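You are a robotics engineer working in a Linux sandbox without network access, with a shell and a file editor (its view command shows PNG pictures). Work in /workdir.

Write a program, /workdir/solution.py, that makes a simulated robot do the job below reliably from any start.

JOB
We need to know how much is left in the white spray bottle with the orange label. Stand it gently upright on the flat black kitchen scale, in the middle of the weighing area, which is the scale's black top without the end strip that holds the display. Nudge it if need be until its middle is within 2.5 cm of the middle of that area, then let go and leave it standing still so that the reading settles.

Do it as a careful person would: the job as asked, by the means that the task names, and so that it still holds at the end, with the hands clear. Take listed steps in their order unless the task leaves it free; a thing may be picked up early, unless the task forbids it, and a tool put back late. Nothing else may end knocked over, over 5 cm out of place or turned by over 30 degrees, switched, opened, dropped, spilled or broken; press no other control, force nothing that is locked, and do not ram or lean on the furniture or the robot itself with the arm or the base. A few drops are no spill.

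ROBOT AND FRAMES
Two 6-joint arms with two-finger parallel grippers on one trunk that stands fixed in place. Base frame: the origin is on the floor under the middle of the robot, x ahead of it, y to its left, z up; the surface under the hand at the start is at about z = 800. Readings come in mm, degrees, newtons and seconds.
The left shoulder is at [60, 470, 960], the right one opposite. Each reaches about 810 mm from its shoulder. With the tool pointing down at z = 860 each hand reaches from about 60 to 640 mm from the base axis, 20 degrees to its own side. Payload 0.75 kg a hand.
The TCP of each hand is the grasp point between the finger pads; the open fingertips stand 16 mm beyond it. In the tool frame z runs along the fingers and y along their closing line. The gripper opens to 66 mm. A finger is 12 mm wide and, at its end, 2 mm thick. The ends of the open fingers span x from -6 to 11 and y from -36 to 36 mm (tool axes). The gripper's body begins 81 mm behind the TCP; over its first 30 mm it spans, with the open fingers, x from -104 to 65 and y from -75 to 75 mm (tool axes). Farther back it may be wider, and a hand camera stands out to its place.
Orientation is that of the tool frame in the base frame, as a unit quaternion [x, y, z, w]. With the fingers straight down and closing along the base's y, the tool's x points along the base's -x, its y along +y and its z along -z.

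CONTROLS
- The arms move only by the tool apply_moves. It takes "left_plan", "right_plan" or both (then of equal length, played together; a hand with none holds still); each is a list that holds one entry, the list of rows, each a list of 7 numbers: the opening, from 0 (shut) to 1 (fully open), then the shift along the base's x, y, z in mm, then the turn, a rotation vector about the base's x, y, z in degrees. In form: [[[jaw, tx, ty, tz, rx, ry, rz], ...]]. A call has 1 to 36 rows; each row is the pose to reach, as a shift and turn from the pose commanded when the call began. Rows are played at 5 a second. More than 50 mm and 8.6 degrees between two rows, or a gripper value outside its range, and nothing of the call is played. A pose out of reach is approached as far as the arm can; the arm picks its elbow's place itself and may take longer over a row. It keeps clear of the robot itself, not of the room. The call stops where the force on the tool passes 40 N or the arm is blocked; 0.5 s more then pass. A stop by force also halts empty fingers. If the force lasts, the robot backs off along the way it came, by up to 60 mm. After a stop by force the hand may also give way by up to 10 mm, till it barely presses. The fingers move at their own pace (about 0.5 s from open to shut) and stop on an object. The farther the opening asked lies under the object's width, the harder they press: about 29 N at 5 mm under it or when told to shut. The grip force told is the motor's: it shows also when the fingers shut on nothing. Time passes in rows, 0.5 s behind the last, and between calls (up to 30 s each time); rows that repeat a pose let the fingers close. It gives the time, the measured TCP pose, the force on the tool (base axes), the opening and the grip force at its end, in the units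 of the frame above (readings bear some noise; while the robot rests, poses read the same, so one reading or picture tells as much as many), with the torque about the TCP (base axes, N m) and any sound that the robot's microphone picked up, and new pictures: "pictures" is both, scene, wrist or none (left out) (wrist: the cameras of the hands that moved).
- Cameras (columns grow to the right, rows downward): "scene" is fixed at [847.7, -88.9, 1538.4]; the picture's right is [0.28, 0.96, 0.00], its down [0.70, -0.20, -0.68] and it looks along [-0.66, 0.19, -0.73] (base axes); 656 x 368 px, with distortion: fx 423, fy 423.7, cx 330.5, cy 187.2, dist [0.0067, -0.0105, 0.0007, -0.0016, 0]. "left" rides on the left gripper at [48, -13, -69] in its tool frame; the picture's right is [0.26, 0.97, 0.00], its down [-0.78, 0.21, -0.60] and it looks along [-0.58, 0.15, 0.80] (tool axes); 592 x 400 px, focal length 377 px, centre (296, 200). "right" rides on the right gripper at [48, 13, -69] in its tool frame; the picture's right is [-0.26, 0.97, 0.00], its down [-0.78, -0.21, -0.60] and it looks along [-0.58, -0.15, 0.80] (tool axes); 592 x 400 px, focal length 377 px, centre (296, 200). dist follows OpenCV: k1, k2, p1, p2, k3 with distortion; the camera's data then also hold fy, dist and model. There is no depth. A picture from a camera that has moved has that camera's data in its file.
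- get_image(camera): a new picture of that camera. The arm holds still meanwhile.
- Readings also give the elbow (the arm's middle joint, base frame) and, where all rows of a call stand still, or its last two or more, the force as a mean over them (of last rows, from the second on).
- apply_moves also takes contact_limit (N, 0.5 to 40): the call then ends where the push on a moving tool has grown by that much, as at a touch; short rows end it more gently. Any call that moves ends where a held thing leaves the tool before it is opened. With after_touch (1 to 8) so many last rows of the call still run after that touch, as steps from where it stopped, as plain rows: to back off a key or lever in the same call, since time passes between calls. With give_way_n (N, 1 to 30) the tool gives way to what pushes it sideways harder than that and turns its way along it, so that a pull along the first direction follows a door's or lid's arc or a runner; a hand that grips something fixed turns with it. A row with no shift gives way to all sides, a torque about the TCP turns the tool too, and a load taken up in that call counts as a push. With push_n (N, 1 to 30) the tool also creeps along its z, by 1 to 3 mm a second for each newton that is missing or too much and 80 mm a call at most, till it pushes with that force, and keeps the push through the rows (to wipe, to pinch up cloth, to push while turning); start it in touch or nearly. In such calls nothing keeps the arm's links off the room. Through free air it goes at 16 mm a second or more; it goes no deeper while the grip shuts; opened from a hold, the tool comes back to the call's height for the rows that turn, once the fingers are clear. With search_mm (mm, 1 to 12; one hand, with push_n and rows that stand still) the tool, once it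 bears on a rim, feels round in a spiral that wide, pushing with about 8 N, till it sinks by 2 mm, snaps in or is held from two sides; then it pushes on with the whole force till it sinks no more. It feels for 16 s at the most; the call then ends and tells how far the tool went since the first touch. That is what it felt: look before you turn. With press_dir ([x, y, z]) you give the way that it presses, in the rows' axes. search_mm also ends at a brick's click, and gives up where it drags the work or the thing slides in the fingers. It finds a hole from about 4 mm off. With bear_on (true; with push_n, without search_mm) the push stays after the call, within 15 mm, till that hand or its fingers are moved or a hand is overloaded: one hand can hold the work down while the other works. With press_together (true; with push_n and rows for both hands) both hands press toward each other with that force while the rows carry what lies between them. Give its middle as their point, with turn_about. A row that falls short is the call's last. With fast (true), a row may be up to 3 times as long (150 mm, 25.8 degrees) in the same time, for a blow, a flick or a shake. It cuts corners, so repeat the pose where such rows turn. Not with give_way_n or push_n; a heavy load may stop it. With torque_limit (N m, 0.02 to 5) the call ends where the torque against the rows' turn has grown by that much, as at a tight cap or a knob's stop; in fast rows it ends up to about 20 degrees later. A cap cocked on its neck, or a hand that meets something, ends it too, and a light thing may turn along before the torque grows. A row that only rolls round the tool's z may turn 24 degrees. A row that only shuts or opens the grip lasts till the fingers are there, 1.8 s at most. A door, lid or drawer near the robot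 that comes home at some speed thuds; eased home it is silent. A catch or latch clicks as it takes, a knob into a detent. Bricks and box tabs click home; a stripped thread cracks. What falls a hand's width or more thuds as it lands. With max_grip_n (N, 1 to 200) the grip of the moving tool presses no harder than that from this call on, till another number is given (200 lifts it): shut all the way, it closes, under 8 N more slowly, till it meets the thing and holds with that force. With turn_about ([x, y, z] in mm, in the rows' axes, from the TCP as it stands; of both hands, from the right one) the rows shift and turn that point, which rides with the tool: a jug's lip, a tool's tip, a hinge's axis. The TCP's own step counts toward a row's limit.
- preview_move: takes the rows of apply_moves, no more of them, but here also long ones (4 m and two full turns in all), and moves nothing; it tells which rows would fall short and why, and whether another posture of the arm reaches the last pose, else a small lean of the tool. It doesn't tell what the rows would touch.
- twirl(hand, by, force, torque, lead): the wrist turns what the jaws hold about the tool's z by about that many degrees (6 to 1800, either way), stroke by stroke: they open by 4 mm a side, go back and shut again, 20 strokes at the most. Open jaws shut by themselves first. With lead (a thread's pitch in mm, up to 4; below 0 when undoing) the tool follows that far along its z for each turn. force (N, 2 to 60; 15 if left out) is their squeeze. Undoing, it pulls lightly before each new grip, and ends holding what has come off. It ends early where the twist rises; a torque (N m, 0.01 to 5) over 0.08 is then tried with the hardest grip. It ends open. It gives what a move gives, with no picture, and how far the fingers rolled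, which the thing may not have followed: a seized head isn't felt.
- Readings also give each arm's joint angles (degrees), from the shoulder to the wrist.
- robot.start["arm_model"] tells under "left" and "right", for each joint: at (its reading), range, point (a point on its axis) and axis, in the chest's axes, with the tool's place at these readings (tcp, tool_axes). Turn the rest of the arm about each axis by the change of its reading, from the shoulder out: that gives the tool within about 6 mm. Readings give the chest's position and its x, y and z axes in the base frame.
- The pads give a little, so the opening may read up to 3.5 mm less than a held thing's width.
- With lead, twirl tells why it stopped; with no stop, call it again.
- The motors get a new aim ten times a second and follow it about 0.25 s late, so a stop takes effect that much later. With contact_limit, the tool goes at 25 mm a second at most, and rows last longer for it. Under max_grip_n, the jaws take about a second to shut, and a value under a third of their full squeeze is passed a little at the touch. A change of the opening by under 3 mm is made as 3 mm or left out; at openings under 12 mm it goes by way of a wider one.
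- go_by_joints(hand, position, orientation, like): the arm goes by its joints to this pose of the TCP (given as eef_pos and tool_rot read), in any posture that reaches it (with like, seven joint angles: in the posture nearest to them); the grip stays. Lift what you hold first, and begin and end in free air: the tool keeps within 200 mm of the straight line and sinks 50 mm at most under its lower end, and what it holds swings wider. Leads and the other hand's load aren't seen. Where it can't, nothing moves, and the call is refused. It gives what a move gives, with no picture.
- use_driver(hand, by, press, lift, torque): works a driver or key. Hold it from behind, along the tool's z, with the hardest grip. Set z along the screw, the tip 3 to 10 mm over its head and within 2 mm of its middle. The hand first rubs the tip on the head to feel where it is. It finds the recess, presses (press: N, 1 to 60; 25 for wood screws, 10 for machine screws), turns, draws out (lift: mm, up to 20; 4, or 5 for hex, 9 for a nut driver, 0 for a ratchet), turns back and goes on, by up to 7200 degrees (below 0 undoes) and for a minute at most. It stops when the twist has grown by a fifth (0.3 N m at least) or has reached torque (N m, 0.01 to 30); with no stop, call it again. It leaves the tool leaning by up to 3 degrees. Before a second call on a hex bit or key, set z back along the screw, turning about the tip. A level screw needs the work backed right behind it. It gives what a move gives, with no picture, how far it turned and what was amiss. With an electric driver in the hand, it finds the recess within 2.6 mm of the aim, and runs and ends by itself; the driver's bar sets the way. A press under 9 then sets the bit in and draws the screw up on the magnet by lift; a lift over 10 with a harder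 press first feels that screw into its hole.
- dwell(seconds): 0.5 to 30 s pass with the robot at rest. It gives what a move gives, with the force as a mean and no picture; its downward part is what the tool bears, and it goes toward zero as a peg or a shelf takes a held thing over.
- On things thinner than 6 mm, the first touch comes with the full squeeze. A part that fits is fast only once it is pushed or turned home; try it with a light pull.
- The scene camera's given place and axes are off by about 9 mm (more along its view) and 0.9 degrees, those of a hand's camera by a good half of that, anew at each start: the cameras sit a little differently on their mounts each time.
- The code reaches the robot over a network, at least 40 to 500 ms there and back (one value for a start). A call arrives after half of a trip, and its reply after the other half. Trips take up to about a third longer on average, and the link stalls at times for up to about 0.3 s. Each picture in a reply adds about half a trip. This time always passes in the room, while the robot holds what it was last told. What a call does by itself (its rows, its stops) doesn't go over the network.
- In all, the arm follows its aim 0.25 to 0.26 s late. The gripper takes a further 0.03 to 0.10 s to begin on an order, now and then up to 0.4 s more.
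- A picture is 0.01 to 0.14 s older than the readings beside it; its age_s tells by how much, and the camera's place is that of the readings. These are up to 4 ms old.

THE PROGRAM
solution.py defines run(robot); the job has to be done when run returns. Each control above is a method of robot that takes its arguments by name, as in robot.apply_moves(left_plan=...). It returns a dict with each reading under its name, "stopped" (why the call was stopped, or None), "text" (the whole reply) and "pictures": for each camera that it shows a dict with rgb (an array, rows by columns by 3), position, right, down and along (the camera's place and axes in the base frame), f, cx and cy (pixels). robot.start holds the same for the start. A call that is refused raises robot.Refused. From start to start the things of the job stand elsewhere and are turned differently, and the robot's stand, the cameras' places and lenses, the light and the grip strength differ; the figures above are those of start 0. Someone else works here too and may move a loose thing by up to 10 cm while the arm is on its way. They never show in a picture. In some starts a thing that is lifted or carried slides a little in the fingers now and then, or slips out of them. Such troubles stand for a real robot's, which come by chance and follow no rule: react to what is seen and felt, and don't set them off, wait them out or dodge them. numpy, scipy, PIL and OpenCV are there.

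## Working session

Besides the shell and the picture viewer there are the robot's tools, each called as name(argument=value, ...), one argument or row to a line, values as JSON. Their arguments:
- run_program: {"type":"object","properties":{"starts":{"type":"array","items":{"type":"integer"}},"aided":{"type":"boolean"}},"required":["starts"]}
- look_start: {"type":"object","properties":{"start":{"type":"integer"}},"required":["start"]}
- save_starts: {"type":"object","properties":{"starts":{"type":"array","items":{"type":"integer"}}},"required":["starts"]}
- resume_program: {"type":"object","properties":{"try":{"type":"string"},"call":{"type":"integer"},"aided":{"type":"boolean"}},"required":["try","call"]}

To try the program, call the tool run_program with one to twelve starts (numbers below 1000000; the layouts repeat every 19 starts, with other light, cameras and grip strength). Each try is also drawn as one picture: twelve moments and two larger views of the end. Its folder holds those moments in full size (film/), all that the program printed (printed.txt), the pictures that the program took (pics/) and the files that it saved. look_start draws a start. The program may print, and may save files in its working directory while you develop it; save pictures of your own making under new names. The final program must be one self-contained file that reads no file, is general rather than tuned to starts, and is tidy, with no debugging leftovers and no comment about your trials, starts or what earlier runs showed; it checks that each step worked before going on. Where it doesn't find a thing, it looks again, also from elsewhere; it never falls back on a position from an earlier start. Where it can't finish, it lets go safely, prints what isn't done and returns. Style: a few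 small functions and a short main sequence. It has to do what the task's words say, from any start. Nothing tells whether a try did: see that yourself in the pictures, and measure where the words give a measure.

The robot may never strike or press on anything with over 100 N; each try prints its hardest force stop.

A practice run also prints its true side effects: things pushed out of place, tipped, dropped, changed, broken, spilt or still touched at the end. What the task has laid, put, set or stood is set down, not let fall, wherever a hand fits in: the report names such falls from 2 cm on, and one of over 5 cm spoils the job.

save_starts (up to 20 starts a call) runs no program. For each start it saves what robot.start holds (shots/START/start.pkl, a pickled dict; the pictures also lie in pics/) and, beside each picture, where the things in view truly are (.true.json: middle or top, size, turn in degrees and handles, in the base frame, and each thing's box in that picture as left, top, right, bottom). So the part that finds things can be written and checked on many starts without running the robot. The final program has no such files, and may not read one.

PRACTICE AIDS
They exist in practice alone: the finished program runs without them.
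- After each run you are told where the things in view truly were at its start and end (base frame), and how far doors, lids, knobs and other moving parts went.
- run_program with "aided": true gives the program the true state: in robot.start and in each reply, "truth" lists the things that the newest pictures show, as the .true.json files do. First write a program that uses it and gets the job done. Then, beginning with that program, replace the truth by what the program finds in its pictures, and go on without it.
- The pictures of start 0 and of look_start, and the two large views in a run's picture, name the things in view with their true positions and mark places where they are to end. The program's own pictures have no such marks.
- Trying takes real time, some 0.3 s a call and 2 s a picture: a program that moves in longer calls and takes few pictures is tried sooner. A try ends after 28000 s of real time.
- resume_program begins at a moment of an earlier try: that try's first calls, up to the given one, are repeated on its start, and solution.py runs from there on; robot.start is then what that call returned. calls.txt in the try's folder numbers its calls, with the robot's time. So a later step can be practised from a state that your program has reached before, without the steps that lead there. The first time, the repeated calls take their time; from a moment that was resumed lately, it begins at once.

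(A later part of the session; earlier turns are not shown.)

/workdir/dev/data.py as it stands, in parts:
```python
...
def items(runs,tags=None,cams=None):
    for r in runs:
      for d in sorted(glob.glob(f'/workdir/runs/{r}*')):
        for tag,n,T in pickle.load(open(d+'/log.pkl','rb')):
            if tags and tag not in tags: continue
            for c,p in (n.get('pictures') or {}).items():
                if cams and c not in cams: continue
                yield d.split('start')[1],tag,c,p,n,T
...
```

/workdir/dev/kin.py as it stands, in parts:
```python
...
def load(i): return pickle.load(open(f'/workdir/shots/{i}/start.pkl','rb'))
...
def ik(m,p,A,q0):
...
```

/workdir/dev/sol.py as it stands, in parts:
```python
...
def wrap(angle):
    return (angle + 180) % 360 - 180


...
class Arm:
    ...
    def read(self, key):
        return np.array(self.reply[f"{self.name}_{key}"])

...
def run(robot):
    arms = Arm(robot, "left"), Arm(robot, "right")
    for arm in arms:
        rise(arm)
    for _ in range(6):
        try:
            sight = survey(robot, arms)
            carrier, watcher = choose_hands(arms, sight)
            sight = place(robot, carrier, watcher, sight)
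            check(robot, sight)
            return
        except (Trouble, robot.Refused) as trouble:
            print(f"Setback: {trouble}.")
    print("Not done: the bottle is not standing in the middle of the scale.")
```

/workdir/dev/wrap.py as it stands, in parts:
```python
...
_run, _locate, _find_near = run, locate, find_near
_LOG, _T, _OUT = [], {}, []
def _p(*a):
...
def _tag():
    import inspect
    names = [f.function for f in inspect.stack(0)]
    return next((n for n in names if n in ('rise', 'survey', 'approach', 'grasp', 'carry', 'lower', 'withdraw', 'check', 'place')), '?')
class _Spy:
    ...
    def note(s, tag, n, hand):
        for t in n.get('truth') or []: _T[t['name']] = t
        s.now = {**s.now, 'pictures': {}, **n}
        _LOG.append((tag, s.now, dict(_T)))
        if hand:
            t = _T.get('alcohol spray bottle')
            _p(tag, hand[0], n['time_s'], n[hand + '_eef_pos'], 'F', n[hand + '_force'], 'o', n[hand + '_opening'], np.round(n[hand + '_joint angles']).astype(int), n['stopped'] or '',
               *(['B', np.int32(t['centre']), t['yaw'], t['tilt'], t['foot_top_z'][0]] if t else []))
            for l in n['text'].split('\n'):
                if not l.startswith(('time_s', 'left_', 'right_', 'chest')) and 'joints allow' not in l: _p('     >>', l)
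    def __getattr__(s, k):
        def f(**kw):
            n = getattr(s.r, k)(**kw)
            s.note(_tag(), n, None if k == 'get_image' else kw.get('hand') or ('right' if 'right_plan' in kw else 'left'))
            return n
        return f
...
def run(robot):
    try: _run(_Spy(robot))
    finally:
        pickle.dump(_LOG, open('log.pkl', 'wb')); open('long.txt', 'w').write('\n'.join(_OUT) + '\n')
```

```bash
cd /workdir && cat runs/007_start1/long.txt | cut -c1-260
```

```text
start l 0.0 [313.7 164.3 1076.7] F [0.4 -0.9 0.4] o 66.1 [50 8 0 77 0 96 50]  B [426 182 912] -90.0 0 800.0
rise l 1.8 [316.5 160.1 1153.8] F [9.5 -11.5 8.1] o 66.1 [50 -8 0 86 0 74 50]  B [426 182 912] -90.0 0 800.0
rise r 3.5 [287.1 -43.7 1151.5] F [9.0 18.6 12.1] o 66.1 [62 8 0 67 0 77 62]  B [426 182 912] -90.0 0 800.0
survey l 5.9 [403.5 338.6 1205.1] F [4.2 -0.4 3.4] o 66.1 [-12 -8 0 106 84 90 82]  B [426 182 912] -90.0 0 800.0
survey r 8.3 [408.7 -339.2 1198.9] F [15.0 -0.1 2.5] o 66.1 [-12 -7 0 106 84 90 82]  B [426 182 912] -90.0 0 800.0
   near bottle 0:0.65 1:0.59 2:0.62 [424.4 196.0 796.2] 90.8
   near scale 0:0.64 1:0.58 2:0.57 [508.3 -33.6 817.8] -0.8
   SEEN survey [54.1 -230.2] -13.2 [0.1 1.1] True ERR [0.1 -2.2] 4.8 1.1
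place r 15.7 [466.0 -304.1 1202.6] F [-14.0 -1.3 -5.9] o 66.1 [-4 0 0 97 86 79 84]  B [426 182 912] -90.0 0 800.0
approach l 16.9 [451.0 312.3 1193.5] F [-15.0 -0.6 -7.6] o 66.1 [-3 2 0 84 65 89 96]  B [426 182 912] -90.0 0 800.0
   near bottle 0:0.65 [432.8 172.6 802.3] 93.9
approach l 19.3 [444.6 274.9 1066.9] F [2.5 0.2 5.7] o 66.1 [-1 12 0 111 90 86 57]  B [426 182 912] -90.0 0 800.0
   near bottle 0:0.49 [437.0 174.8 801.5] 94.9
approach l 20.8 [444.0 236.2 1026.6] F [3.0 1.2 5.1] o 66.1 [6 16 0 114 94 80 52]  B [426 182 912] -90.0 0 800.0
approach l 21.7 [441.4 236.2 1023.5] F [3.1 2.2 6.1] o 66.1 [6 16 0 115 94 80 52]  B [426 182 912] -90.0 0 800.0
   near bottle 0:0.48 [435.1 177.9 802.5] 95.1
grasp l 24.7 [433.6 180.7 951.2] F [2.7 1.4 5.0] o 66.1 [14 26 0 117 103 75 39]  B [426 182 912] -90.0 0 800.0
grasp l 25.8 [433.4 180.8 950.7] F [0.5 0.9 6.3] o 50.0 [14 26 0 117 103 75 39]  B [426 182 912] -90.0 0 800.0
grasp l 27.0 [433.3 180.5 949.6] F [-4.4 3.2 5.0] o 36.0 [14 26 0 117 103 75 39]  B [426 182 912] -90.0 0 800.0
grasp l 28.1 [433.5 180.5 949.6] F [-3.2 2.0 5.3] o 24.5 [14 26 0 117 103 75 39]  B [424 182 913] -90.0 1 800.0
carry l 29.7 [430.9 180.7 960.5] F [1.9 0.8 -17.2] o 24.5 [14 23 0 117 101 73 45]  B [420 183 923] -90.0 2 809.0
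carry l 31.0 [434.7 179.7 984.0] F [0.7 0.2 -17.6] o 24.5 [14 20 0 115 100 72 49]  B [424 183 946] -90.0 2 831.0
carry l 32.0 [434.2 179.9 988.1] F [7.0 -3.6 -16.0] o 24.5 [14 20 0 115 99 72 50]  B [424 183 949] -90.0 2 835.0
   near bottle 0:0.64 1:0.63 [462.6 188.4 845.1] 85.6
   near scale 0:0.68 1:0.65 [489.9 -40.4 817.7] -3.8
   SEEN carry [52.4 -226.1] 28.1 [-2.5 -0.5] True ERR [-3.6 2.9] 11.1 0.5
carry l 34.4 [446.2 115.8 996.5] F [-12.3 7.5 -0.9] o 24.5 [24 22 0 111 112 64 46]  B [435 116 958] -86.0 2 844.0
carry l 35.5 [451.0 113.3 981.2] F [-13.3 6.2 0.3] o 24.5 [24 25 0 110 113 64 44]  B [440 113 943] -86.0 2 829.0
   near bottle 0:0.57 1:0.62 [443.9 121.7 828.4] 96.0
   near scale 0:0.69 1:0.65 [487.8 -40.8 817.9] -3.9
   SEEN carry [37.3 -156.7] 20.9 [0.5 2.0] True ERR [-2.4 2.3] 9.9 0.0
carry l 38.0 [467.9 43.9 979.7] F [-13.7 10.7 -1.0] o 24.5 [32 30 0 100 119 54 47]  B [456 43 942] -82.0 1 829.0
   near bottle 0:0.63 1:0.63 [459.5 52.0 827.5] 96.5
   near scale 0:0.67 1:0.61 [488.1 -40.1 818.4] -3.5
   SEEN carry [23.1 -86.7] 18.2 [-0.1 1.6] True ERR [-0.3 2.4] 7.2 0.6
carry l 40.4 [487.5 -22.8 980.8] F [-14.4 13.2 0.4] o 24.5 [39 37 0 86 122 44 51]  B [474 -24 943] -79.0 1 830.0
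   near bottle 0:0.61 1:0.66 [476.5 -16.6 828.5] 100.3
   near scale 0:0.65 1:0.39 [486.8 -40.8 818.8] -3.7
   SEEN carry [7.7 -18.4] 17.9 [-0.6 1.1] True ERR [2.5 3.7] 5.9 0.3
carry l 42.0 [497.9 -41.3 981.5] F [-15.8 14.1 0.5] o 24.5 [40 40 0 80 121 41 56]  B [483 -43 944] -79.0 2 830.0
carry l 43.0 [496.1 -43.1 981.5] F [2.5 -1.6 -3.6] o 24.5 [40 41 0 80 121 41 56]  B [481 -45 944] -79.0 2 830.0
carry l 44.0 [495.8 -43.2 981.0] F [7.3 -6.2 -6.5] o 24.5 [40 41 0 80 121 41 56]  B [481 -45 943] -79.0 2 830.0
carry l 44.9 [495.9 -40.7 976.7] F [12.1 -11.9 -9.5] o 24.5 [40 40 0 80 120 41 56]  B [481 -42 939] -79.0 3 825.0
   near bottle 0:0.62 1:0.63 [479.4 -33.7 824.3] 100.7
   near scale 0:0.65 [486.1 -41.7 818.6] -3.5
   SEEN carry [-2.3 -2.8] 8.0 [-0.9 -2.1] True ERR [-0.5 1.3] 1.0 -0.7
carry l 46.5 [495.6 -41.7 977.9] F [17.6 -13.5 -12.3] o 24.5 [40 40 0 80 121 41 55]  B [481 -43 940] -79.0 2 827.0
carry l 47.7 [492.8 -43.2 975.9] F [22.5 -18.2 -19.9] o 24.5 [40 40 0 80 120 40 56]  B [478 -44 938] -79.0 3 824.0
carry l 48.8 [492.4 -43.2 971.4] F [14.2 -10.5 -27.7] o 24.5 [40 40 0 80 118 39 59]  B [477 -43 933] -79.0 4 817.0
carry l 50.0 [493.4 -44.7 972.5] F [3.0 -3.3 -2.6] o 24.5 [40 40 0 79 114 38 63] stopped in row 3 (left hand): the force on the tool passed its limit at 40 N (the readings are from after the stop); the commanded pose is now the measured one B [477 -43 935] -79
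     >> stops so far: 1, the hardest at 40 N
     >> stopped in row 3 (left hand): the force on the tool passed its limit at 40 N (the readings are from after the stop); the commanded pose is now the measured one
lower l 51.0 [493.4 -44.7 971.8] F [0.4 -0.7 -0.3] o 24.5 [40 40 0 79 114 38 63]  B [477 -43 934] -79.0 6 817.0
     >> stops so far: 1, the hardest at 40 N
lower l 52.2 [493.4 -44.6 971.2] F [2.3 -1.7 1.0] o 24.5 [40 40 0 79 115 38 62]  B [478 -43 934] -79.0 6 816.0
     >> stops so far: 1, the hardest at 40 N
lower l 53.3 [494.1 -44.2 970.1] F [1.2 -2.5 2.8] o 24.5 [40 41 0 79 116 38 61]  B [478 -43 933] -79.0 5 816.0
     >> stops so far: 1, the hardest at 40 N
lower l 54.5 [494.5 -44.1 969.9] F [1.1 -0.4 4.7] o 24.5 [40 41 0 79 116 39 61]  B [479 -43 933] -79.0 5 816.0
     >> stops so far: 1, the hardest at 40 N
withdraw l 55.6 [494.4 -44.6 971.0] F [0.7 -0.8 4.0] o 31.5 [40 41 0 79 117 39 60]  B [476 -37 931] -75.0 3 818.0
     >> stops so far: 1, the hardest at 40 N
withdraw l 56.8 [494.6 -44.6 971.4] F [2.3 -2.8 5.4] o 65.5 [40 41 0 79 117 39 60]  B [469 -39 931] -75.0 1 818.0
     >> stops so far: 1, the hardest at 40 N
withdraw l 59.9 [499.5 57.0 1042.5] F [14.0 -10.2 -4.3] o 65.5 [30 24 0 92 104 46 72]  B [468 10 937] -84.0 13 815.0
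     >> stops so far: 1, the hardest at 40 N
withdraw l 62.1 [498.9 59.7 1200.6] F [-21.6 12.6 -13.0] o 65.5 [30 25 0 48 47 64 138]  B [450 196 841] -87.0 85 782.0
     >> stops so far: 1, the hardest at 40 N
survey l 64.0 [409.0 339.4 1198.9] F [15.0 1.3 2.1] o 65.5 [-12 -7 0 106 84 90 83]  B [450 196 841] -87.0 85 782.0
     >> stops so far: 1, the hardest at 40 N
survey r 65.0 [409.9 -339.2 1201.0] F [14.6 -1.3 4.0] o 66.1 [-12 -7 0 106 85 90 83]  B [450 196 841] -87.0 85 782.0
     >> stops so far: 1, the hardest at 40 N
survey l 69.2 [440.0 236.8 1198.0] F [-7.8 3.0 -6.4] o 65.5 [8 -8 0 106 88 61 84]  B [450 196 841] -87.0 85 782.0
     >> stops so far: 1, the hardest at 40 N
survey r 70.5 [442.2 -236.0 1197.9] F [2.1 -0.9 -0.9] o 66.1 [9 -8 0 106 88 60 84]  B [450 196 841] -87.0 85 782.0
     >> stops so far: 1, the hardest at 40 N
survey l 74.8 [349.8 254.2 1200.9] F [14.2 -3.0 3.0] o 65.5 [4 -14 0 113 86 84 83]  B [450 196 841] -87.0 85 782.0
     >> stops so far: 1, the hardest at 40 N
survey r 76.0 [349.4 -254.2 1202.1] F [14.2 2.2 3.8] o 66.1 [4 -14 0 112 85 84 84]  B [450 196 841] -87.0 85 782.0
     >> stops so far: 1, the hardest at 40 N
survey l 80.2 [404.2 481.3 1202.0] F [11.0 6.3 3.0] o 65.5 [-37 -15 0 114 85 88 83]  B [450 196 841] -87.0 85 782.0
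     >> stops so far: 1, the hardest at 40 N
survey r 81.8 [403.4 -480.7 1201.8] F [11.8 -6.7 2.6] o 66.1 [-37 -16 0 114 85 87 83]  B [450 196 841] -87.0 85 782.0
     >> stops so far: 1, the hardest at 40 N
survey l 85.8 [401.2 340.2 1205.3] F [-12.2 -2.7 -6.0] o 65.5 [-12 -9 0 107 85 90 83]  B [450 196 841] -87.0 85 782.0
     >> stops so far: 1, the hardest at 40 N
survey r 87.1 [401.9 -340.8 1204.6] F [-12.1 3.1 -6.3] o 66.1 [-12 -9 0 107 85 90 82]  B [450 196 841] -87.0 85 782.0
     >> stops so far: 1, the hardest at 40 N
survey l 91.1 [437.5 236.8 1203.1] F [-12.1 4.3 -4.7] o 65.5 [9 -8 0 106 88 60 84]  B [450 196 841] -87.0 85 782.0
     >> stops so far: 1, the hardest at 40 N
survey r 92.5 [438.1 -236.9 1202.7] F [-11.1 -3.6 -6.5] o 66.1 [9 -8 0 106 88 60 85]  B [450 196 841] -87.0 85 782.0
     >> stops so far: 1, the hardest at 40 N
survey l 96.3 [349.7 254.2 1201.2] F [14.1 -3.1 3.6] o 65.5 [4 -14 0 113 86 83 83]  B [450 196 841] -87.0 85 782.0
     >> stops so far: 1, the hardest at 40 N
survey r 97.5 [349.3 -254.3 1201.4] F [13.6 2.6 3.9] o 66.1 [3 -14 0 112 85 84 83]  B [450 196 841] -87.0 85 782.0
     >> stops so far: 1, the hardest at 40 N
survey l 101.6 [404.1 481.3 1201.3] F [11.7 6.8 3.3] o 65.5 [-37 -15 0 114 85 87 83]  B [450 196 841] -87.0 85 782.0
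     >> stops so far: 1, the hardest at 40 N
survey r 103.2 [403.8 -481.0 1202.3] F [11.3 -7.1 3.8] o 66.1 [-37 -16 0 114 85 87 83]  B [450 196 841] -87.0 85 782.0
     >> stops so far: 1, the hardest at 40 N
survey l 107.2 [401.2 340.6 1205.3] F [-11.4 -3.3 -5.6] o 65.5 [-12 -9 0 107 85 90 82]  B [450 196 841] -87.0 85 782.0
     >> stops so far: 1, the hardest at 40 N
survey r 108.5 [401.1 -340.5 1205.1] F [-11.8 3.6 -6.1] o 66.1 [-12 -9 0 107 85 90 83]  B [450 196 841] -87.0 85 782.0
     >> stops so far: 1, the hardest at 40 N
survey l 112.5 [437.4 236.8 1203.4] F [-8.5 2.9 -2.3] o 65.5 [9 -8 0 107 88 60 84]  B [450 196 841] -87.0 85 782.0
     >> stops so far: 1, the hardest at 40 N
survey r 113.9 [437.9 -236.7 1203.7] F [-7.6 -2.1 -2.2] o 66.1 [9 -8 0 106 88 60 84]  B [450 196 841] -87.0 85 782.0
     >> stops so far: 1, the hardest at 40 N
survey l 117.7 [349.9 254.6 1201.1] F [13.5 -3.8 3.4] o 65.5 [3 -14 0 112 86 84 83]  B [450 196 841] -87.0 85 782.0
     >> stops so far: 1, the hardest at 40 N
survey r 118.9 [349.5 -254.2 1201.9] F [13.4 2.7 3.7] o 66.1 [4 -14 0 112 85 84 84]  B [450 196 841] -87.0 85 782.0
     >> stops so far: 1, the hardest at 40 N
survey l 123.0 [404.2 481.8 1201.7] F [12.4 6.3 3.1] o 65.5 [-37 -16 0 114 85 87 83]  B [450 196 841] -87.0 85 782.0
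     >> stops so far: 1, the hardest at 40 N
survey r 124.5 [403.6 -480.8 1202.3] F [10.4 -4.6 2.5] o 66.1 [-37 -16 0 114 85 87 83]  B [450 196 841] -87.0 85 782.0
     >> stops so far: 1, the hardest at 40 N
survey l 128.5 [401.1 339.9 1205.1] F [-11.7 -4.1 -5.6] o 65.5 [-12 -9 0 107 85 90 83]  B [450 196 841] -87.0 85 782.0
     >> stops so far: 1, the hardest at 40 N
survey r 129.7 [401.3 -340.4 1204.7] F [-12.2 3.4 -4.8] o 66.1 [-12 -9 0 107 85 90 83]  B [450 196 841] -87.0 85 782.0
     >> stops so far: 1, the hardest at 40 N
survey l 133.7 [437.5 237.0 1202.5] F [-13.3 3.5 -5.6] o 65.5 [9 -8 0 106 88 61 84]  B [450 196 841] -87.0 85 782.0
     >> stops so far: 1, the hardest at 40 N
survey r 135.1 [437.4 -236.9 1202.8] F [-11.5 -3.3 -5.5] o 66.1 [9 -8 0 107 88 60 84]  B [450 196 841] -87.0 85 782.0
     >> stops so far: 1, the hardest at 40 N
survey l 138.8 [349.9 254.5 1201.1] F [13.2 -2.4 3.2] o 65.5 [3 -14 0 113 86 84 84]  B [450 196 841] -87.0 85 782.0
     >> stops so far: 1, the hardest at 40 N
survey r 140.1 [350.0 -254.0 1201.5] F [13.2 3.1 4.8] o 66.1 [4 -14 0 112 85 84 83]  B [450 196 841] -87.0 85 782.0
     >> stops so far: 1, the hardest at 40 N
survey l 144.3 [403.9 481.5 1201.9] F [11.5 5.8 2.9] o 65.5 [-37 -15 0 114 85 87 83]  B [450 196 841] -87.0 85 782.0
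     >> stops so far: 1, the hardest at 40 N
survey r 145.8 [403.8 -481.2 1202.2] F [12.0 -7.4 4.3] o 66.1 [-37 -16 0 114 85 87 83]  B [450 196 841] -87.0 85 782.0
     >> stops so far: 1, the hardest at 40 N
survey l 150.4 [401.2 340.5 1205.1] F [-12.1 -3.1 -6.1] o 65.5 [-12 -9 0 107 85 90 82]  B [450 196 841] -87.0 85 782.0
     >> stops so far: 1, the hardest at 40 N
survey r 151.6 [401.3 -340.9 1205.4] F [-11.9 3.8 -6.0] o 66.1 [-12 -9 0 107 85 90 83]  B [450 196 841] -87.0 85 782.0
     >> stops so far: 1, the hardest at 40 N
survey l 155.8 [437.1 237.2 1203.3] F [-11.9 4.5 -5.6] o 65.5 [8 -8 0 106 88 61 84]  B [450 196 841] -87.0 85 782.0
     >> stops so far: 1, the hardest at 40 N
survey r 157.2 [437.5 -237.0 1202.6] F [-13.5 -5.0 -5.6] o 66.1 [8 -8 0 107 88 61 84]  B [450 196 841] -87.0 85 782.0
     >> stops so far: 1, the hardest at 40 N
survey l 161.1 [350.3 253.8 1201.1] F [13.7 -3.2 3.9] o 65.5 [4 -14 0 112 86 83 83]  B [450 196 841] -87.0 85 782.0
     >> stops so far: 1, the hardest at 40 N
survey r 162.3 [349.1 -254.1 1201.8] F [13.1 3.4 3.4] o 66.1 [4 -14 0 113 86 84 83]  B [450 196 841] -87.0 85 782.0
     >> stops so far: 1, the hardest at 40 N
survey l 166.7 [403.9 481.4 1201.6] F [12.1 6.5 3.2] o 65.5 [-37 -15 0 114 85 87 83]  B [450 196 841] -87.0 85 782.0
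     >> stops so far: 1, the hardest at 40 N
survey r 168.2 [404.0 -481.0 1201.9] F [9.3 -6.0 1.6] o 66.1 [-37 -16 0 114 85 87 83]  B [450 196 841] -87.0 85 782.0
     >> stops so far: 1, the hardest at 40 N
```

```bash
cd /workdir && cat dev/kin.py; sed -n 1,70p runs/007_start1/calls.txt | cut -c1-220; ls runs/007_start1
```

```text
import pickle,json,numpy as np
from scipy.spatial.transform import Rotation as R
from scipy.optimize import least_squares
def load(i): return pickle.load(open(f'/workdir/shots/{i}/start.pkl','rb'))
def truth(i,c='scene'): return {x['name']:x for x in json.load(open(f'/workdir/shots/{i}/pics/000_{c}.true.json'))['things']}
def fk(m,q):
    p=np.array(m['tcp'],float); A=np.array(m['tool_axes']).T
    for j in range(6,-1,-1):
        r=R.from_rotvec(np.array(m['axis'][j])*np.radians(q[j]-m['at'][j]))
        p=r.apply(p-m['point'][j])+m['point'][j]; A=r.as_matrix()@A
    return p+[0,0,960],A
def tool(heading,pitch,camup=False):
    h,p=np.radians([heading,pitch])
    z=np.array([np.cos(h)*np.cos(p),np.sin(h)*np.cos(p),-np.sin(p)])
    y=np.array([-np.sin(h),np.cos(h),0])*(-1 if camup else 1)
    return np.column_stack([np.cross(y,z),y,z])
def ik(m,p,A,q0):
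    idx=[0,1,3,4,5,6]
    def f(x):
        q=np.zeros(7);q[idx]=x
        pp,AA=fk(m,q)
        return np.r_[pp-p,200*R.from_matrix(AA@A.T).as_rotvec()]
    rg=np.array(m['range'])[idx]
    r=least_squares(f,np.clip(np.array(q0)[idx],rg[:,0]+1,rg[:,1]-1),bounds=(rg[:,0],rg[:,1]))
    q=np.zeros(7);q[idx]=r.x
    return q,np.linalg.norm(r.fun)
1 1.8 s apply_moves
2 3.5 s apply_moves
3 5.9 s go_by_joints
4 8.3 s go_by_joints
5 8.4 s get_image
6 8.5 s get_image
7 8.6 s get_image
8 15.7 s go_by_joints
9 16.9 s go_by_joints
10 17.0 s get_image
11 19.3 s apply_moves
12 19.3 s get_image
13 20.8 s apply_moves
14 21.7 s apply_moves
15 21.8 s get_image
16 24.7 s apply_moves
17 25.8 s apply_moves
18 27.0 s apply_moves
19 28.1 s apply_moves
20 29.7 s apply_moves
21 31.0 s apply_moves
22 32.0 s apply_moves
23 32.0 s get_image
24 32.1 s get_image
25 34.4 s apply_moves
26 35.5 s apply_moves
27 35.6 s get_image
28 35.7 s get_image
29 38.0 s apply_moves
30 38.0 s get_image
31 38.1 s get_image
32 40.4 s apply_moves
33 40.4 s get_image
34 40.6 s get_image
35 42.0 s apply_moves
36 43.0 s apply_moves
37 44.0 s apply_moves
38 44.9 s apply_moves
39 45.0 s get_image
40 45.1 s get_image
41 46.5 s apply_moves
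42 47.7 s apply_moves
43 48.8 s apply_moves
44 50.0 s apply_moves
45 51.0 s apply_moves
46 52.2 s apply_moves
47 53.3 s apply_moves
48 54.5 s apply_moves
49 55.6 s apply_moves
50 56.8 s apply_moves
51 59.9 s apply_moves
52 62.1 s apply_moves
53 64.0 s go_by_joints
54 65.0 s go_by_joints
55 65.0 s get_image
56 65.1 s get_image
57 65.2 s get_image
58 69.2 s go_by_joints
59 70.5 s go_by_joints
60 70.6 s get_image
61 70.7 s get_image
62 70.8 s get_image
63 74.8 s go_by_joints
64 76.0 s go_by_joints
65 76.1 s get_image
66 76.2 s get_image
67 76.3 s get_image
68 80.2 s go_by_joints
69 81.8 s go_by_joints
70 81.8 s get_image
calls.txt
film
film.png
log.pkl
long.txt
pics
printed.txt
solution.py
```

```bash
cd /workdir && grep -v "stops so far" runs/007_start36/long.txt | cut -c1-200 | sed -n 12,75p
```

```text
approach l 23.4 [345.5 72.9 1067.3] F [2.4 0.1 5.6] o 66.1 [36 7 0 118 111 57 49]  B [321 -19 912] -90.0 0 800.0
approach l 24.6 [342.4 73.6 1061.9] F [2.7 -1.2 7.0] o 66.1 [36 7 0 119 112 58 48]  B [321 -19 912] -90.0 0 800.0
   near bottle 0:0.46 [335.4 -25.1 802.1] 93.3
approach l 26.8 [338.1 38.4 1021.4] F [-8.6 9.5 2.8] o 66.1 [41 14 0 117 119 55 42]  B [321 -19 912] -90.0 0 800.0
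approach l 28.1 [341.2 35.6 1025.5] F [-9.1 9.7 2.1] o 66.1 [41 14 0 116 118 55 43]  B [321 -19 912] -90.0 0 800.0
   near bottle 0:0.42 [333.3 -21.1 803.6] 92.8
grasp l 31.7 [331.0 -18.0 949.0] F [-7.4 9.7 4.9] o 66.1 [48 28 0 111 130 55 31]  B [321 -19 912] -90.0 0 800.0
grasp l 32.9 [331.6 -19.0 949.0] F [-4.5 6.4 0.2] o 66.1 [48 28 0 111 130 55 31]  B [321 -19 912] -90.0 0 800.0
grasp l 34.2 [331.9 -18.9 947.8] F [0.1 0.7 -3.8] o 66.1 [48 28 0 111 130 55 31]  B [321 -19 912] -90.0 0 800.0
grasp l 35.4 [331.5 -19.1 946.7] F [1.1 0.1 -7.6] o 66.1 [48 28 0 111 130 54 32]  B [321 -19 912] -90.0 0 800.0
grasp l 36.9 [330.8 -19.2 946.8] F [-2.1 1.0 -5.4] o 50.1 [48 28 0 111 129 54 32]  B [321 -19 912] -90.0 0 800.0
grasp l 38.3 [330.9 -19.4 947.3] F [1.6 -1.0 -5.5] o 36.1 [48 28 0 111 129 54 32]  B [321 -19 912] -90.0 0 800.0
grasp l 39.8 [330.5 -19.4 947.7] F [1.2 -0.9 0.5] o 26.6 [48 28 0 111 129 54 32]  B [322 -19 913] -90.0 0 800.0
carry l 41.5 [329.2 -18.4 963.0] F [-1.2 1.3 -16.6] o 26.6 [48 25 0 111 126 51 37]  B [320 -17 928] -90.0 2 814.0
carry l 42.9 [331.4 -21.1 982.1] F [0.1 0.2 -16.8] o 26.6 [48 23 0 109 123 49 41]  B [323 -19 946] -90.0 2 832.0
   near bottle 0:0.67 1:0.59 [316.6 -19.9 821.0] 87.2
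   near scale 0:0.70 1:0.61 [398.1 -181.2 815.4] -2.7
   SEEN carry [64.5 -178.9] 20.1 [-0.4 -0.4] True ERR [-0.5 -2.9] 5.1 -1.5
carry l 46.4 [356.6 -84.3 1005.5] F [-10.8 14.9 -2.3] o 26.6 [51 31 0 92 121 43 47]  B [349 -84 969] -89.0 1 856.0
carry l 47.9 [356.5 -88.0 986.9] F [-1.3 3.2 1.2] o 26.6 [52 33 0 92 124 44 44]  B [349 -88 951] -89.0 1 837.0
carry l 49.1 [354.8 -87.2 984.8] F [1.4 -0.6 1.2] o 26.6 [52 33 0 92 124 44 43]  B [347 -87 949] -89.0 1 835.0
   near bottle 0:0.61 1:0.57 [341.7 -95.6 824.5] 88.4
   near scale 0:0.70 1:0.49 [395.7 -180.6 814.8] -2.8
   SEEN carry [41.9 -109.0] 21.0 [1.3 1.9] True ERR [0.9 -1.0] 4.0 1.4
carry l 52.6 [379.7 -151.7 976.8] F [-13.2 21.0 -0.5] o 26.6 [54 45 0 71 114 37 58]  B [371 -151 940] -89.0 1 827.0
carry l 53.9 [381.5 -154.3 982.0] F [-11.3 18.5 -2.3] o 26.6 [54 45 0 69 112 36 62]  B [373 -153 946] -89.0 2 832.0
carry l 55.2 [380.8 -154.3 981.1] F [-3.8 7.3 -5.4] o 26.6 [54 45 0 69 111 36 62]  B [372 -153 945] -89.0 2 831.0
carry l 56.4 [380.5 -154.2 979.8] F [-5.8 10.3 -7.3] o 26.6 [54 45 0 69 110 36 64]  B [372 -152 943] -89.0 3 829.0
   near bottle 0:0.65 1:0.57 [360.2 -159.4 816.0] 88.5
   near scale 0:0.66 [394.1 -181.7 814.3] -2.8
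   SEEN carry [15.8 -39.4] 15.6 [-2.7 -1.3] True ERR [-0.2 2.6] 4.6 1.0
carry l 59.5 [397.8 -191.9 998.0] F [-15.7 24.5 -1.2] o 26.6 [55 54 0 51 104 33 72]  B [390 -193 961] -89.0 2 847.0
carry l 61.0 [396.5 -192.6 992.9] F [2.7 -3.4 0.3] o 26.6 [55 54 0 52 106 33 69]  B [389 -194 956] -89.0 2 841.0
carry l 62.2 [395.5 -191.5 985.3] F [2.5 -3.8 0.1] o 26.6 [55 54 0 53 108 33 67]  B [388 -192 949] -89.0 2 834.0
   near bottle 0:0.64 1:0.52 [379.5 -204.9 822.4] 88.9
   near scale 0:0.66 [395.5 -182.5 813.4] -2.7
   SEEN carry [0.0 1.3] 21.7 [1.1 1.2] True ERR [0.1 4.3] 6.7 -0.4
carry l 64.7 [393.0 -191.0 979.5] F [-5.4 6.0 -1.4] o 26.6 [55 54 0 53 106 34 69]  B [385 -191 943] -89.0 1 829.0
carry l 66.0 [394.7 -191.2 983.6] F [-15.2 21.0 -1.6] o 26.6 [55 54 0 52 104 34 72]  B [387 -191 947] -89.0 1 833.0
   near bottle 0:0.65 1:0.53 [376.0 -200.8 820.0] 88.4
   near scale 0:0.66 1:0.39 [397.5 -183.3 812.7] -2.8
   SEEN carry [6.9 -3.3] 19.2 [0.5 1.4] True ERR [6.0 0.7] 3.2 0.5
carry l 68.5 [401.8 -195.5 988.5] F [-11.9 17.3 -1.2] o 26.6 [55 56 0 47 99 33 79]  B [393 -195 951] -89.0 2 838.0
   near bottle 0:0.63 1:0.51 [380.6 -205.1 823.0] 88.7
   near scale 0:0.67 [395.3 -183.8 811.8] -2.7
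   SEEN carry [-5.3 3.8] 24.1 [-0.9 -1.6] True ERR [0.7 3.8] 4.1 -0.2
carry l 71.1 [400.7 -190.5 967.4] F [16.9 -24.6 -9.3] o 26.6 [55 56 0 52 106 33 70]  B [392 -190 931] -88.0 1 818.0
carry l 73.0 [397.7 -191.1 967.9] F [5.4 -5.9 -0.1] o 26.6 [55 55 0 52 103 32 73] stopped in row 3 (left hand): the force on the tool passed its limit at 40 N (the readings are from after the stop); t
     >> stopped in row 3 (left hand): the force on the tool passed its limit at 40 N (the readings are from after the stop); the commanded pose is now the measured one
lower l 74.2 [397.8 -191.0 967.8] F [2.9 -4.7 -0.5] o 26.6 [55 55 0 52 104 32 72]  B [389 -190 931] -88.0 2 818.0
lower l 75.7 [398.0 -190.9 967.7] F [1.9 -3.7 1.9] o 26.6 [55 55 0 52 104 32 72]  B [390 -190 931] -88.0 1 818.0
lower l 77.1 [398.2 -191.0 967.5] F [0.7 -3.0 2.7] o 26.6 [55 55 0 52 105 32 71]  B [390 -190 931] -88.0 1 818.0
lower l 78.5 [398.4 -190.9 967.4] F [-0.1 -2.6 5.0] o 26.6 [55 55 0 53 106 32 70]  B [390 -191 931] -88.0 1 818.0
withdraw l 80.2 [398.3 -190.9 967.1] F [3.2 -6.3 -0.3] o 32.8 [55 55 0 53 106 33 70]  B [388 -191 930] -88.0 0 818.0
withdraw l 82.0 [398.6 -190.9 967.7] F [4.1 -5.7 0.0] o 65.8 [55 55 0 53 107 33 69]  B [388 -191 930] -88.0 0 818.0
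withdraw l 85.5 [415.4 -93.4 1037.8] F [13.2 -17.3 -4.9] o 65.8 [47 35 0 76 102 40 72]  B [388 -191 930] -88.0 0 818.0
withdraw l 87.9 [417.3 -88.2 1189.3] F [-12.0 13.6 -7.0] o 65.8 [47 44 0 18 40 66 145]  B [388 -191 930] -88.0 0 818.0
     >> left hand out of reach, approached as far as the arm can: row 8 (row 8: the arm is stretched; short by 11.0 mm and 1.0 degrees)
survey l 90.8 [408.3 339.2 1199.5] F [14.5 1.1 3.0] o 65.8 [-12 -7 0 106 84 90 83]  B [388 -191 930] -88.0 0 818.0
survey r 92.3 [399.8 -339.8 1203.3] F [-13.2 1.2 -7.3] o 66.1 [-12 -9 0 107 84 90 82]  B [388 -191 930] -88.0 0 818.0
   near bottle 0:0.58 2:0.64 [390.7 -206.9 802.4] 89.6
   near scale 0:0.55 2:0.46 [400.8 -201.7 816.7] 0.1
   SEEN survey [0.6 -3.1] 1.9 [-0.2 0.9] True ERR [0.8 0.9] 1.9 0.9
place l 101.0 [458.1 60.9 1201.3] F [-15.8 9.2 -6.3] o 65.8 [27 20 0 69 84 66 94]  B [388 -191 930] -88.0 0 818.0
```

```bash
cd /workdir && python - <<'E'
s=open('dev/wrap.py').read()
s=s.replace("""            n = getattr(s.r, k)(**kw)
""","""            n = getattr(s.r, k)(**kw)
            _CALLS.append((k, _tag(), kw, {a: b for a, b in n.items() if a != 'pictures'}))
""").replace("_LOG, _T, _OUT = [], {}, []","_LOG, _T, _OUT, _CALLS = [], {}, [], []").replace("pickle.dump(_LOG,","pickle.dump(_CALLS, open('calls.pkl', 'wb')); pickle.dump(_LOG,")
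s=s.replace("'right_', 'chest'))","'right_', 'chest', 'stops so', 'stopped in'))")
open('dev/wrap.py','w').write(s)
E
sed 's/for _ in range(6):/for _ in range(1):/' dev/sol.py | cat - dev/wrap.py > solution.py
```

```text
(no output)
```

run_program(
  starts=[1,36],
  aided=true,
)

```text
start 1: the program ran to its end; ended at 60 s after 50 calls; force stops 0; side effects: none; picture: runs/008_start1/film.png
truly, at the start (base frame, mm): alcohol spray bottle middle [426.0, 182.0, 912.0], turned -90.0 degrees; kitchen scale pan top [480.0, -50.0, 818.0], turned -90.0 degrees; alcohol spray bottle trigger middle [426.0, 213.0, 980.0], turned to -0.0 degrees (shut 0.0, open 20.0); kitchen scale tare button middle [376.0, -105.0, 819.0], slid to -0.0 (shut 0.0, open 2.0); kitchen scale middle [462.0, -50.0, 809.0], turned -90.0 degrees; dial middle [432.0, -270.0, 848.0], turned to 0.0 degrees (shut 0.0, open 355.0); kitchen timer middle [432.0, -270.0, 817.0], turned -90.0 degrees
truly, at the end (base frame, mm): alcohol spray bottle middle [479.0, -35.0, 930.0], turned -78.0 degrees; alcohol spray bottle trigger middle [473.0, -5.0, 998.0], turned to -0.0 degrees (shut 0.0, open 20.0); dial middle [432.0, -270.0, 848.0], turned to 0.0 degrees (shut 0.0, open 355.0); kitchen timer middle [432.0, -270.0, 817.0], turned -90.0 degrees; kitchen scale middle [462.0, -50.0, 809.0], turned -90.0 degrees; kitchen scale tare button middle [376.0, -105.0, 819.0], slid to -0.0 (shut 0.0, open 2.0)
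truly, parts that move: alcohol spray bottle trigger turns from 0 (shut) to 20 (open) degrees: -0 at the start, -0 to -0 on the way, -0 at the end; kitchen scale tare button slides from 0 (shut) to 2 (open) mm: -0 at the start, -0 to -0 on the way, -0 at the end; dial turns from 0 (shut) to 355 (open) degrees: 0 at the start, 0 to 0 on the way, 0 at the end
Done: the bottle stands 11 mm from the middle of the weighing area.

start 36: the program ran to its end; ended at 79 s after 51 calls; force stops 0; side effects: none; picture: runs/008_start36/film.png
truly, at the start (base frame, mm): alcohol spray bottle middle [321.0, -19.0, 912.0], turned -90.0 degrees; kitchen scale pan top [388.0, -199.0, 818.0], turned -90.0 degrees; alcohol spray bottle trigger middle [321.0, 12.0, 980.0], turned to -0.0 degrees (shut 0.0, open 20.0); kitchen scale middle [370.0, -199.0, 809.0], turned -90.0 degrees; kitchen scale tare button middle [284.0, -254.0, 819.0], slid to -0.0 (shut 0.0, open 2.0); dial middle [340.0, -419.0, 848.0], turned to 0.0 degrees (shut 0.0, open 355.0); kitchen timer middle [340.0, -419.0, 817.0], turned -90.0 degrees; egg middle [549.0, 258.0, 834.0], turned -167.0 degrees
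truly, at the end (base frame, mm): alcohol spray bottle middle [390.0, -195.0, 930.0], turned -89.0 degrees; kitchen scale pan top [388.0, -199.0, 818.0], turned -90.0 degrees; alcohol spray bottle trigger middle [390.0, -165.0, 998.0], turned to -0.0 degrees (shut 0.0, open 20.0); dial middle [340.0, -419.0, 848.0], turned to 0.0 degrees (shut 0.0, open 355.0); kitchen timer middle [340.0, -419.0, 817.0], turned -90.0 degrees; kitchen scale middle [370.0, -199.0, 809.0], turned -90.0 degrees; kitchen scale tare button middle [284.0, -254.0, 819.0], slid to -0.0 (shut 0.0, open 2.0)
truly, parts that move: alcohol spray bottle trigger turns from 0 (shut) to 20 (open) degrees: -0 at the start, -0 to -0 on the way, -0 at the end; kitchen scale tare button slides from 0 (shut) to 2 (open) mm: -0 at the start, -0 to -0 on the way, -0 at the end; dial turns from 0 (shut) to 355 (open) degrees: 0 at the start, 0 to 0 on the way, 0 at the end
Done: the bottle stands 2 mm from the middle of the weighing area.
```

```bash
cd /workdir/dev && cat > jerr.py <<'E'
import sys,pickle,numpy as np
from kin import *
d=sys.argv[1]
C=pickle.load(open(d+'/calls.pkl','rb'));L=pickle.load(open(d+'/log.pkl','rb'))
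st=L[0][1];m=st['arm_model']['left']
P=np.array(st['left_eef_pos']);A=R.from_quat(st['left_tool_rot']).as_matrix()
np.set_printoptions(precision=1,suppress=True,linewidth=200)
for k,tag,kw,n in C:
    if k=='go_by_joints' and kw['hand']=='left': P=np.array(kw['position']);A=R.from_quat(kw['orientation']).as_matrix();r=np.zeros(7)
    elif k=='apply_moves' and 'left_plan' in kw:
        r=np.array(kw['left_plan'][0][-1]);P=P+r[1:4];A=R.from_rotvec(r[4:],degrees=True).as_matrix()@A
    else: continue
    p=np.array(n['left_eef_pos']);a=R.from_quat(n['left_tool_rot']).as_matrix()
    if n['stopped']: P,A=p,a
    q=np.array(n['left_joint angles'])
    qm,_=ik(m,p,a,q);qc,e=ik(m,P,A,q)
    if len(sys.argv)>2 and tag not in sys.argv[2:]: continue
    print(tag[:5],n['time_s'],'cmd',r[1:],'lag',P-p,R.from_matrix(A@a.T).as_rotvec(degrees=True),'dq',(qc-qm)[[0,1,3,4,5,6]],'F',np.array(n['left_force']),'S' if n['stopped'] else '')
E
python jerr.py ../runs/008_start36; python - <<'E'
from kin import *
print(load(0)['arm_model']['left'])
E
```

```text
rise 2.3 cmd [  0.    0.  126.1 -26.9 -13.2   0. ] lag [-2.7  5.9 10.2] [-1.3 -0.6  0. ] dq [-0.  -2.1  1.7  0.1 -0.9 -0. ] F [  9.7 -21.9  12.9] 
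surve 7.1 cmd [0. 0. 0. 0. 0. 0.] lag [-6.6  0.2 10.5] [-0.5 -1.3  0.1] dq [-0.3 -1.5  0.1  0.7  0.4  0.2] F [13.2  1.7  3.5] 
appro 20.6 cmd [0. 0. 0. 0. 0. 0.] lag [ 0.2 -2.3  7.7] [-0.7 -0.8  0.1] dq [ 0.3 -0.1 -1.   0.1 -0.4  0.2] F [-10.7   7.6  -7.4] 
appro 23.6 cmd [ -18.2  -40.7 -125.1  -22.2   -1.     2.4] lag [-2.4 -1.3  2.4] [-0.8  0.2 -0.4] dq [ 0.3 -0.   0.1  0.6  0.6 -0.2] F [ 1.9 -0.3  5.8] 
appro 24.9 cmd [-2.6  1.  -5.2  0.   0.   0. ] lag [-2.1 -0.8  2.2] [-0.8  0.2 -0.4] dq [ 0.2  0.   0.1  0.6  0.7 -0.2] F [ 1.2 -0.3  7. ] 
appro 27.1 cmd [ -0.7 -36.6 -36.4   0.9   1.5   0.6] lag [ 1.5 -3.2  6.6] [-0.9 -0.6 -0. ] dq [ 0.2  0.  -0.9  0.4  0.1 -0.1] F [-7.3  9.   1.6] 
appro 28.3 cmd [ 3.6 -2.4  4.4  0.   0.   0. ] lag [ 1.8 -2.6  5.9] [-0.7 -0.6 -0. ] dq [ 0.1  0.  -0.9  0.1  0.   0. ] F [-10.1   9.5   0.4] 
grasp 31.9 cmd [-10.  -54.6 -74.1   0.2  -0.8  -0.1] lag [ 1.3 -3.3  9.9] [-1.2 -0.6 -0.2] dq [ 0.1 -0.4 -0.9  0.1  0.3  0.2] F [-7.1  9.7  5.9] 
grasp 33.2 cmd [-0.5 -0.6  4.1  0.   0.   0. ] lag [ 1.5 -3.2 14. ] [-1.3 -0.8 -0.1] dq [ 0.1 -0.9 -0.9 -0.1 -0.   0.5] F [-5.1  7.1 -0.3] 
grasp 34.4 cmd [0.2 0.1 4.1 0.  0.  0. ] lag [ 2.  -2.9 19. ] [-1.6 -1.2 -0.1] dq [ 0.  -1.5 -0.9 -0.2 -0.2  0.5] F [-3.6  5.8 -4.1] 
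grasp 35.6 cmd [0.5 0.3 5.  0.  0.  0. ] lag [ 2.3 -2.2 24.9] [-2.  -1.7  0. ] dq [-0.  -2.2 -0.8 -0.1 -0.2  0.4] F [-2.6  3.  -8.9] 
grasp 37.1 cmd [0. 0. 0. 0. 0. 0.] lag [ 2.6 -2.  24.1] [-2.  -1.8  0.1] dq [-0.  -2.1 -0.7  0.1 -0.1  0.1] F [-3.4  2.9 -7.8] 
grasp 38.5 cmd [0. 0. 0. 0. 0. 0.] lag [ 2.5 -1.7 23.4] [-2.  -1.9  0.2] dq [-0.  -2.1 -0.6  0.2 -0.1 -0.1] F [-3.   1.6 -6.5] 
grasp 39.9 cmd [0. 0. 0. 0. 0. 0.] lag [ 2.7 -1.3 23. ] [-2.  -1.7  0.3] dq [-0.1 -2.  -0.5  0.3 -0.  -0.1] F [ 1.1  1.1 -0.1] 
carry 41.6 cmd [ 0.   0.  34.1  0.   0.   0. ] lag [ 2.5 -2.3 41.5] [-3.7 -2.6 -0.1] dq [-0.1 -3.4 -1.3 -0.1  0.2  0.6] F [ -0.5   0.9 -16.5] 
carry 43.0 cmd [-0.2 -1.  18.5  0.   0.   0. ] lag [ 0.5 -1.5 40.7] [-3.7 -2.5 -0.1] dq [ 0.  -3.3 -1.1  0.2  0.4  0.4] F [  0.5   0.9 -16.6] 
carry 46.5 cmd [ 22.8 -66.3   6.    0.4  -0.5  -0. ] lag [ 0.2 -3.6 20.1] [-2.  -1.  -0.3] dq [ 0.1 -0.8 -1.5  0.   0.3  0.4] F [-10.9  14.9  -2.5] 
carry 48.0 cmd [ -0.3  -2.  -20.6   0.    0.    0. ] lag [-1.4 -2.3 18.2] [-2.  -0.7 -0.4] dq [ 0.1 -1.  -0.8  0.3  0.7  0.1] F [-4.1  6.3  0.7] 
carry 51.5 cmd [ 25.  -66.8   0.5   1.2   2.    0. ] lag [-0.1 -3.3 24.9] [-2.2 -0.8 -0.2] dq [ 0.1 -1.  -1.6 -0.1  0.2  0.8] F [-13.4  21.1  -1.7] 
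carry 52.8 cmd [ 1.3 -1.   6.7  0.   0.   0. ] lag [ 0.  -2.  26.4] [-2.2 -0.8 -0.2] dq [ 0.1 -1.3 -1.4 -0.2  0.2  0.9] F [-13.1  19.7  -2.3] 
carry 55.9 cmd [ 13.6 -35.3   0.6  -1.9  -0.3   0. ] lag [-1.1 -2.2 27. ] [-2.6 -0.8 -0.2] dq [ 0.1 -1.1 -1.4  1.   0.2 -0.2] F [-14.5  23.1  -1.7] 
lower 59.0 cmd [ -0.   -0.  -16.9   0.    0.    0. ] lag [-2.  -0.8 23.1] [-2.3 -0.6 -0.1] dq [ 0.2 -1.5 -0.1  1.6  0.3 -1. ] F [-4.   4.9  1.5] 
lower 60.5 cmd [-0. -0. -4.  0.  0.  0.] lag [-2.  -0.6 21.4] [-2.1 -0.4 -0.1] dq [ 0.1 -1.4 -0.   1.4  0.4 -0.7] F [-1.6  0.1  1.2] 
lower 61.9 cmd [-0. -0. -4.  0.  0.  0.] lag [-2.2 -0.5 19. ] [-1.7 -0.3 -0.1] dq [ 0.1 -1.3  0.1  1.1  0.3 -0.5] F [ 1.6 -2.8  2.3] 
lower 63.3 cmd [-0. -0. -4.  0.  0.  0.] lag [-2.1 -0.4 15.1] [-1.4 -0.3 -0.3] dq [ 0.1 -1.1  0.1  0.8  0.4 -0.4] F [ 0.4 -1.6  2.5] 
lower 64.8 cmd [-0. -0. -4.  0.  0.  0.] lag [-1.8 -0.5 11.2] [-1.  -0.2 -0.2] dq [ 0.1 -0.8  0.   0.5  0.3 -0.2] F [-2.2  3.   3.1] 
withd 66.0 cmd [0. 0. 0. 0. 0. 0.] lag [-2.  -0.5 11. ] [-0.8 -0.5 -0.3] dq [ 0.1 -0.8 -0.1 -0.1  0.2  0. ] F [ 3.7 -5.   2.6] 
withd 68.3 cmd [0. 0. 0. 0. 0. 0.] lag [-2.3 -0.6 10.4] [-0.5 -0.4 -0.5] dq [ 0.1 -0.8 -0.2 -0.7  0.2  0.6] F [ 2.6 -3.1  0.6] 
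withd 71.7 cmd [ 16.6 106.1  89.7   0.    0.    0. ] lag [-3.   3.8 31.5] [-2.2 -1.5 -0.1] dq [-0.1 -2.7 -0.   0.2  0.3  0.2] F [ 13.3 -16.8  -4.5] 
withd 74.2 cmd [  0.    0.  139.   20.    1.1  -0.7] lag [-2.4  0.7 15.2] [-0.6 -0.9  0. ] dq [ 0.2  0.9 -4.1 -1.   1.1  1.6] F [-8.9  9.6 -4.9] 
{'at': [50.44, 8.84, 0.0, 83.28, 0.11, 88.58, 50.31], 'range': [[-175.0, 175.0], [-104.0, 70.0], [0.0, 0.0], [2.0, 178.0], [-175.0, 175.0], [-105.0, 126.0], [-175.0, 175.0]], 'point': [[60.0, 470.0, -48.0], [60.0, 470.0, 0.0], [60.0, 470.0, 0.0], [126.8, 389.1, 287.3], [254.1, 235.0, 279.9], [317.8, 158.0, 276.2], [316.8, 158.8, 171.5]], 'axis': [[0.0, 0.0, -1.0], [0.771, 0.6369, 0.0], [0.0, 0.0, 0.0], [0.771, 0.6369, 0.0], [-0.6364, 0.7705, 0.0369], [0.7709, 0.6369, -0.0019], [0.0092, -0.0082, 0.9999]], 'slides': [False, False, False, False, False, False, False], 'tcp': [316.0, 159.6, 76.5], 'tool_axes': [[-1.0, 0.0015, 0.0085], [0.0015, 1.0, 0.0081], [-0.0084, 0.0082, -0.9999]]}
```

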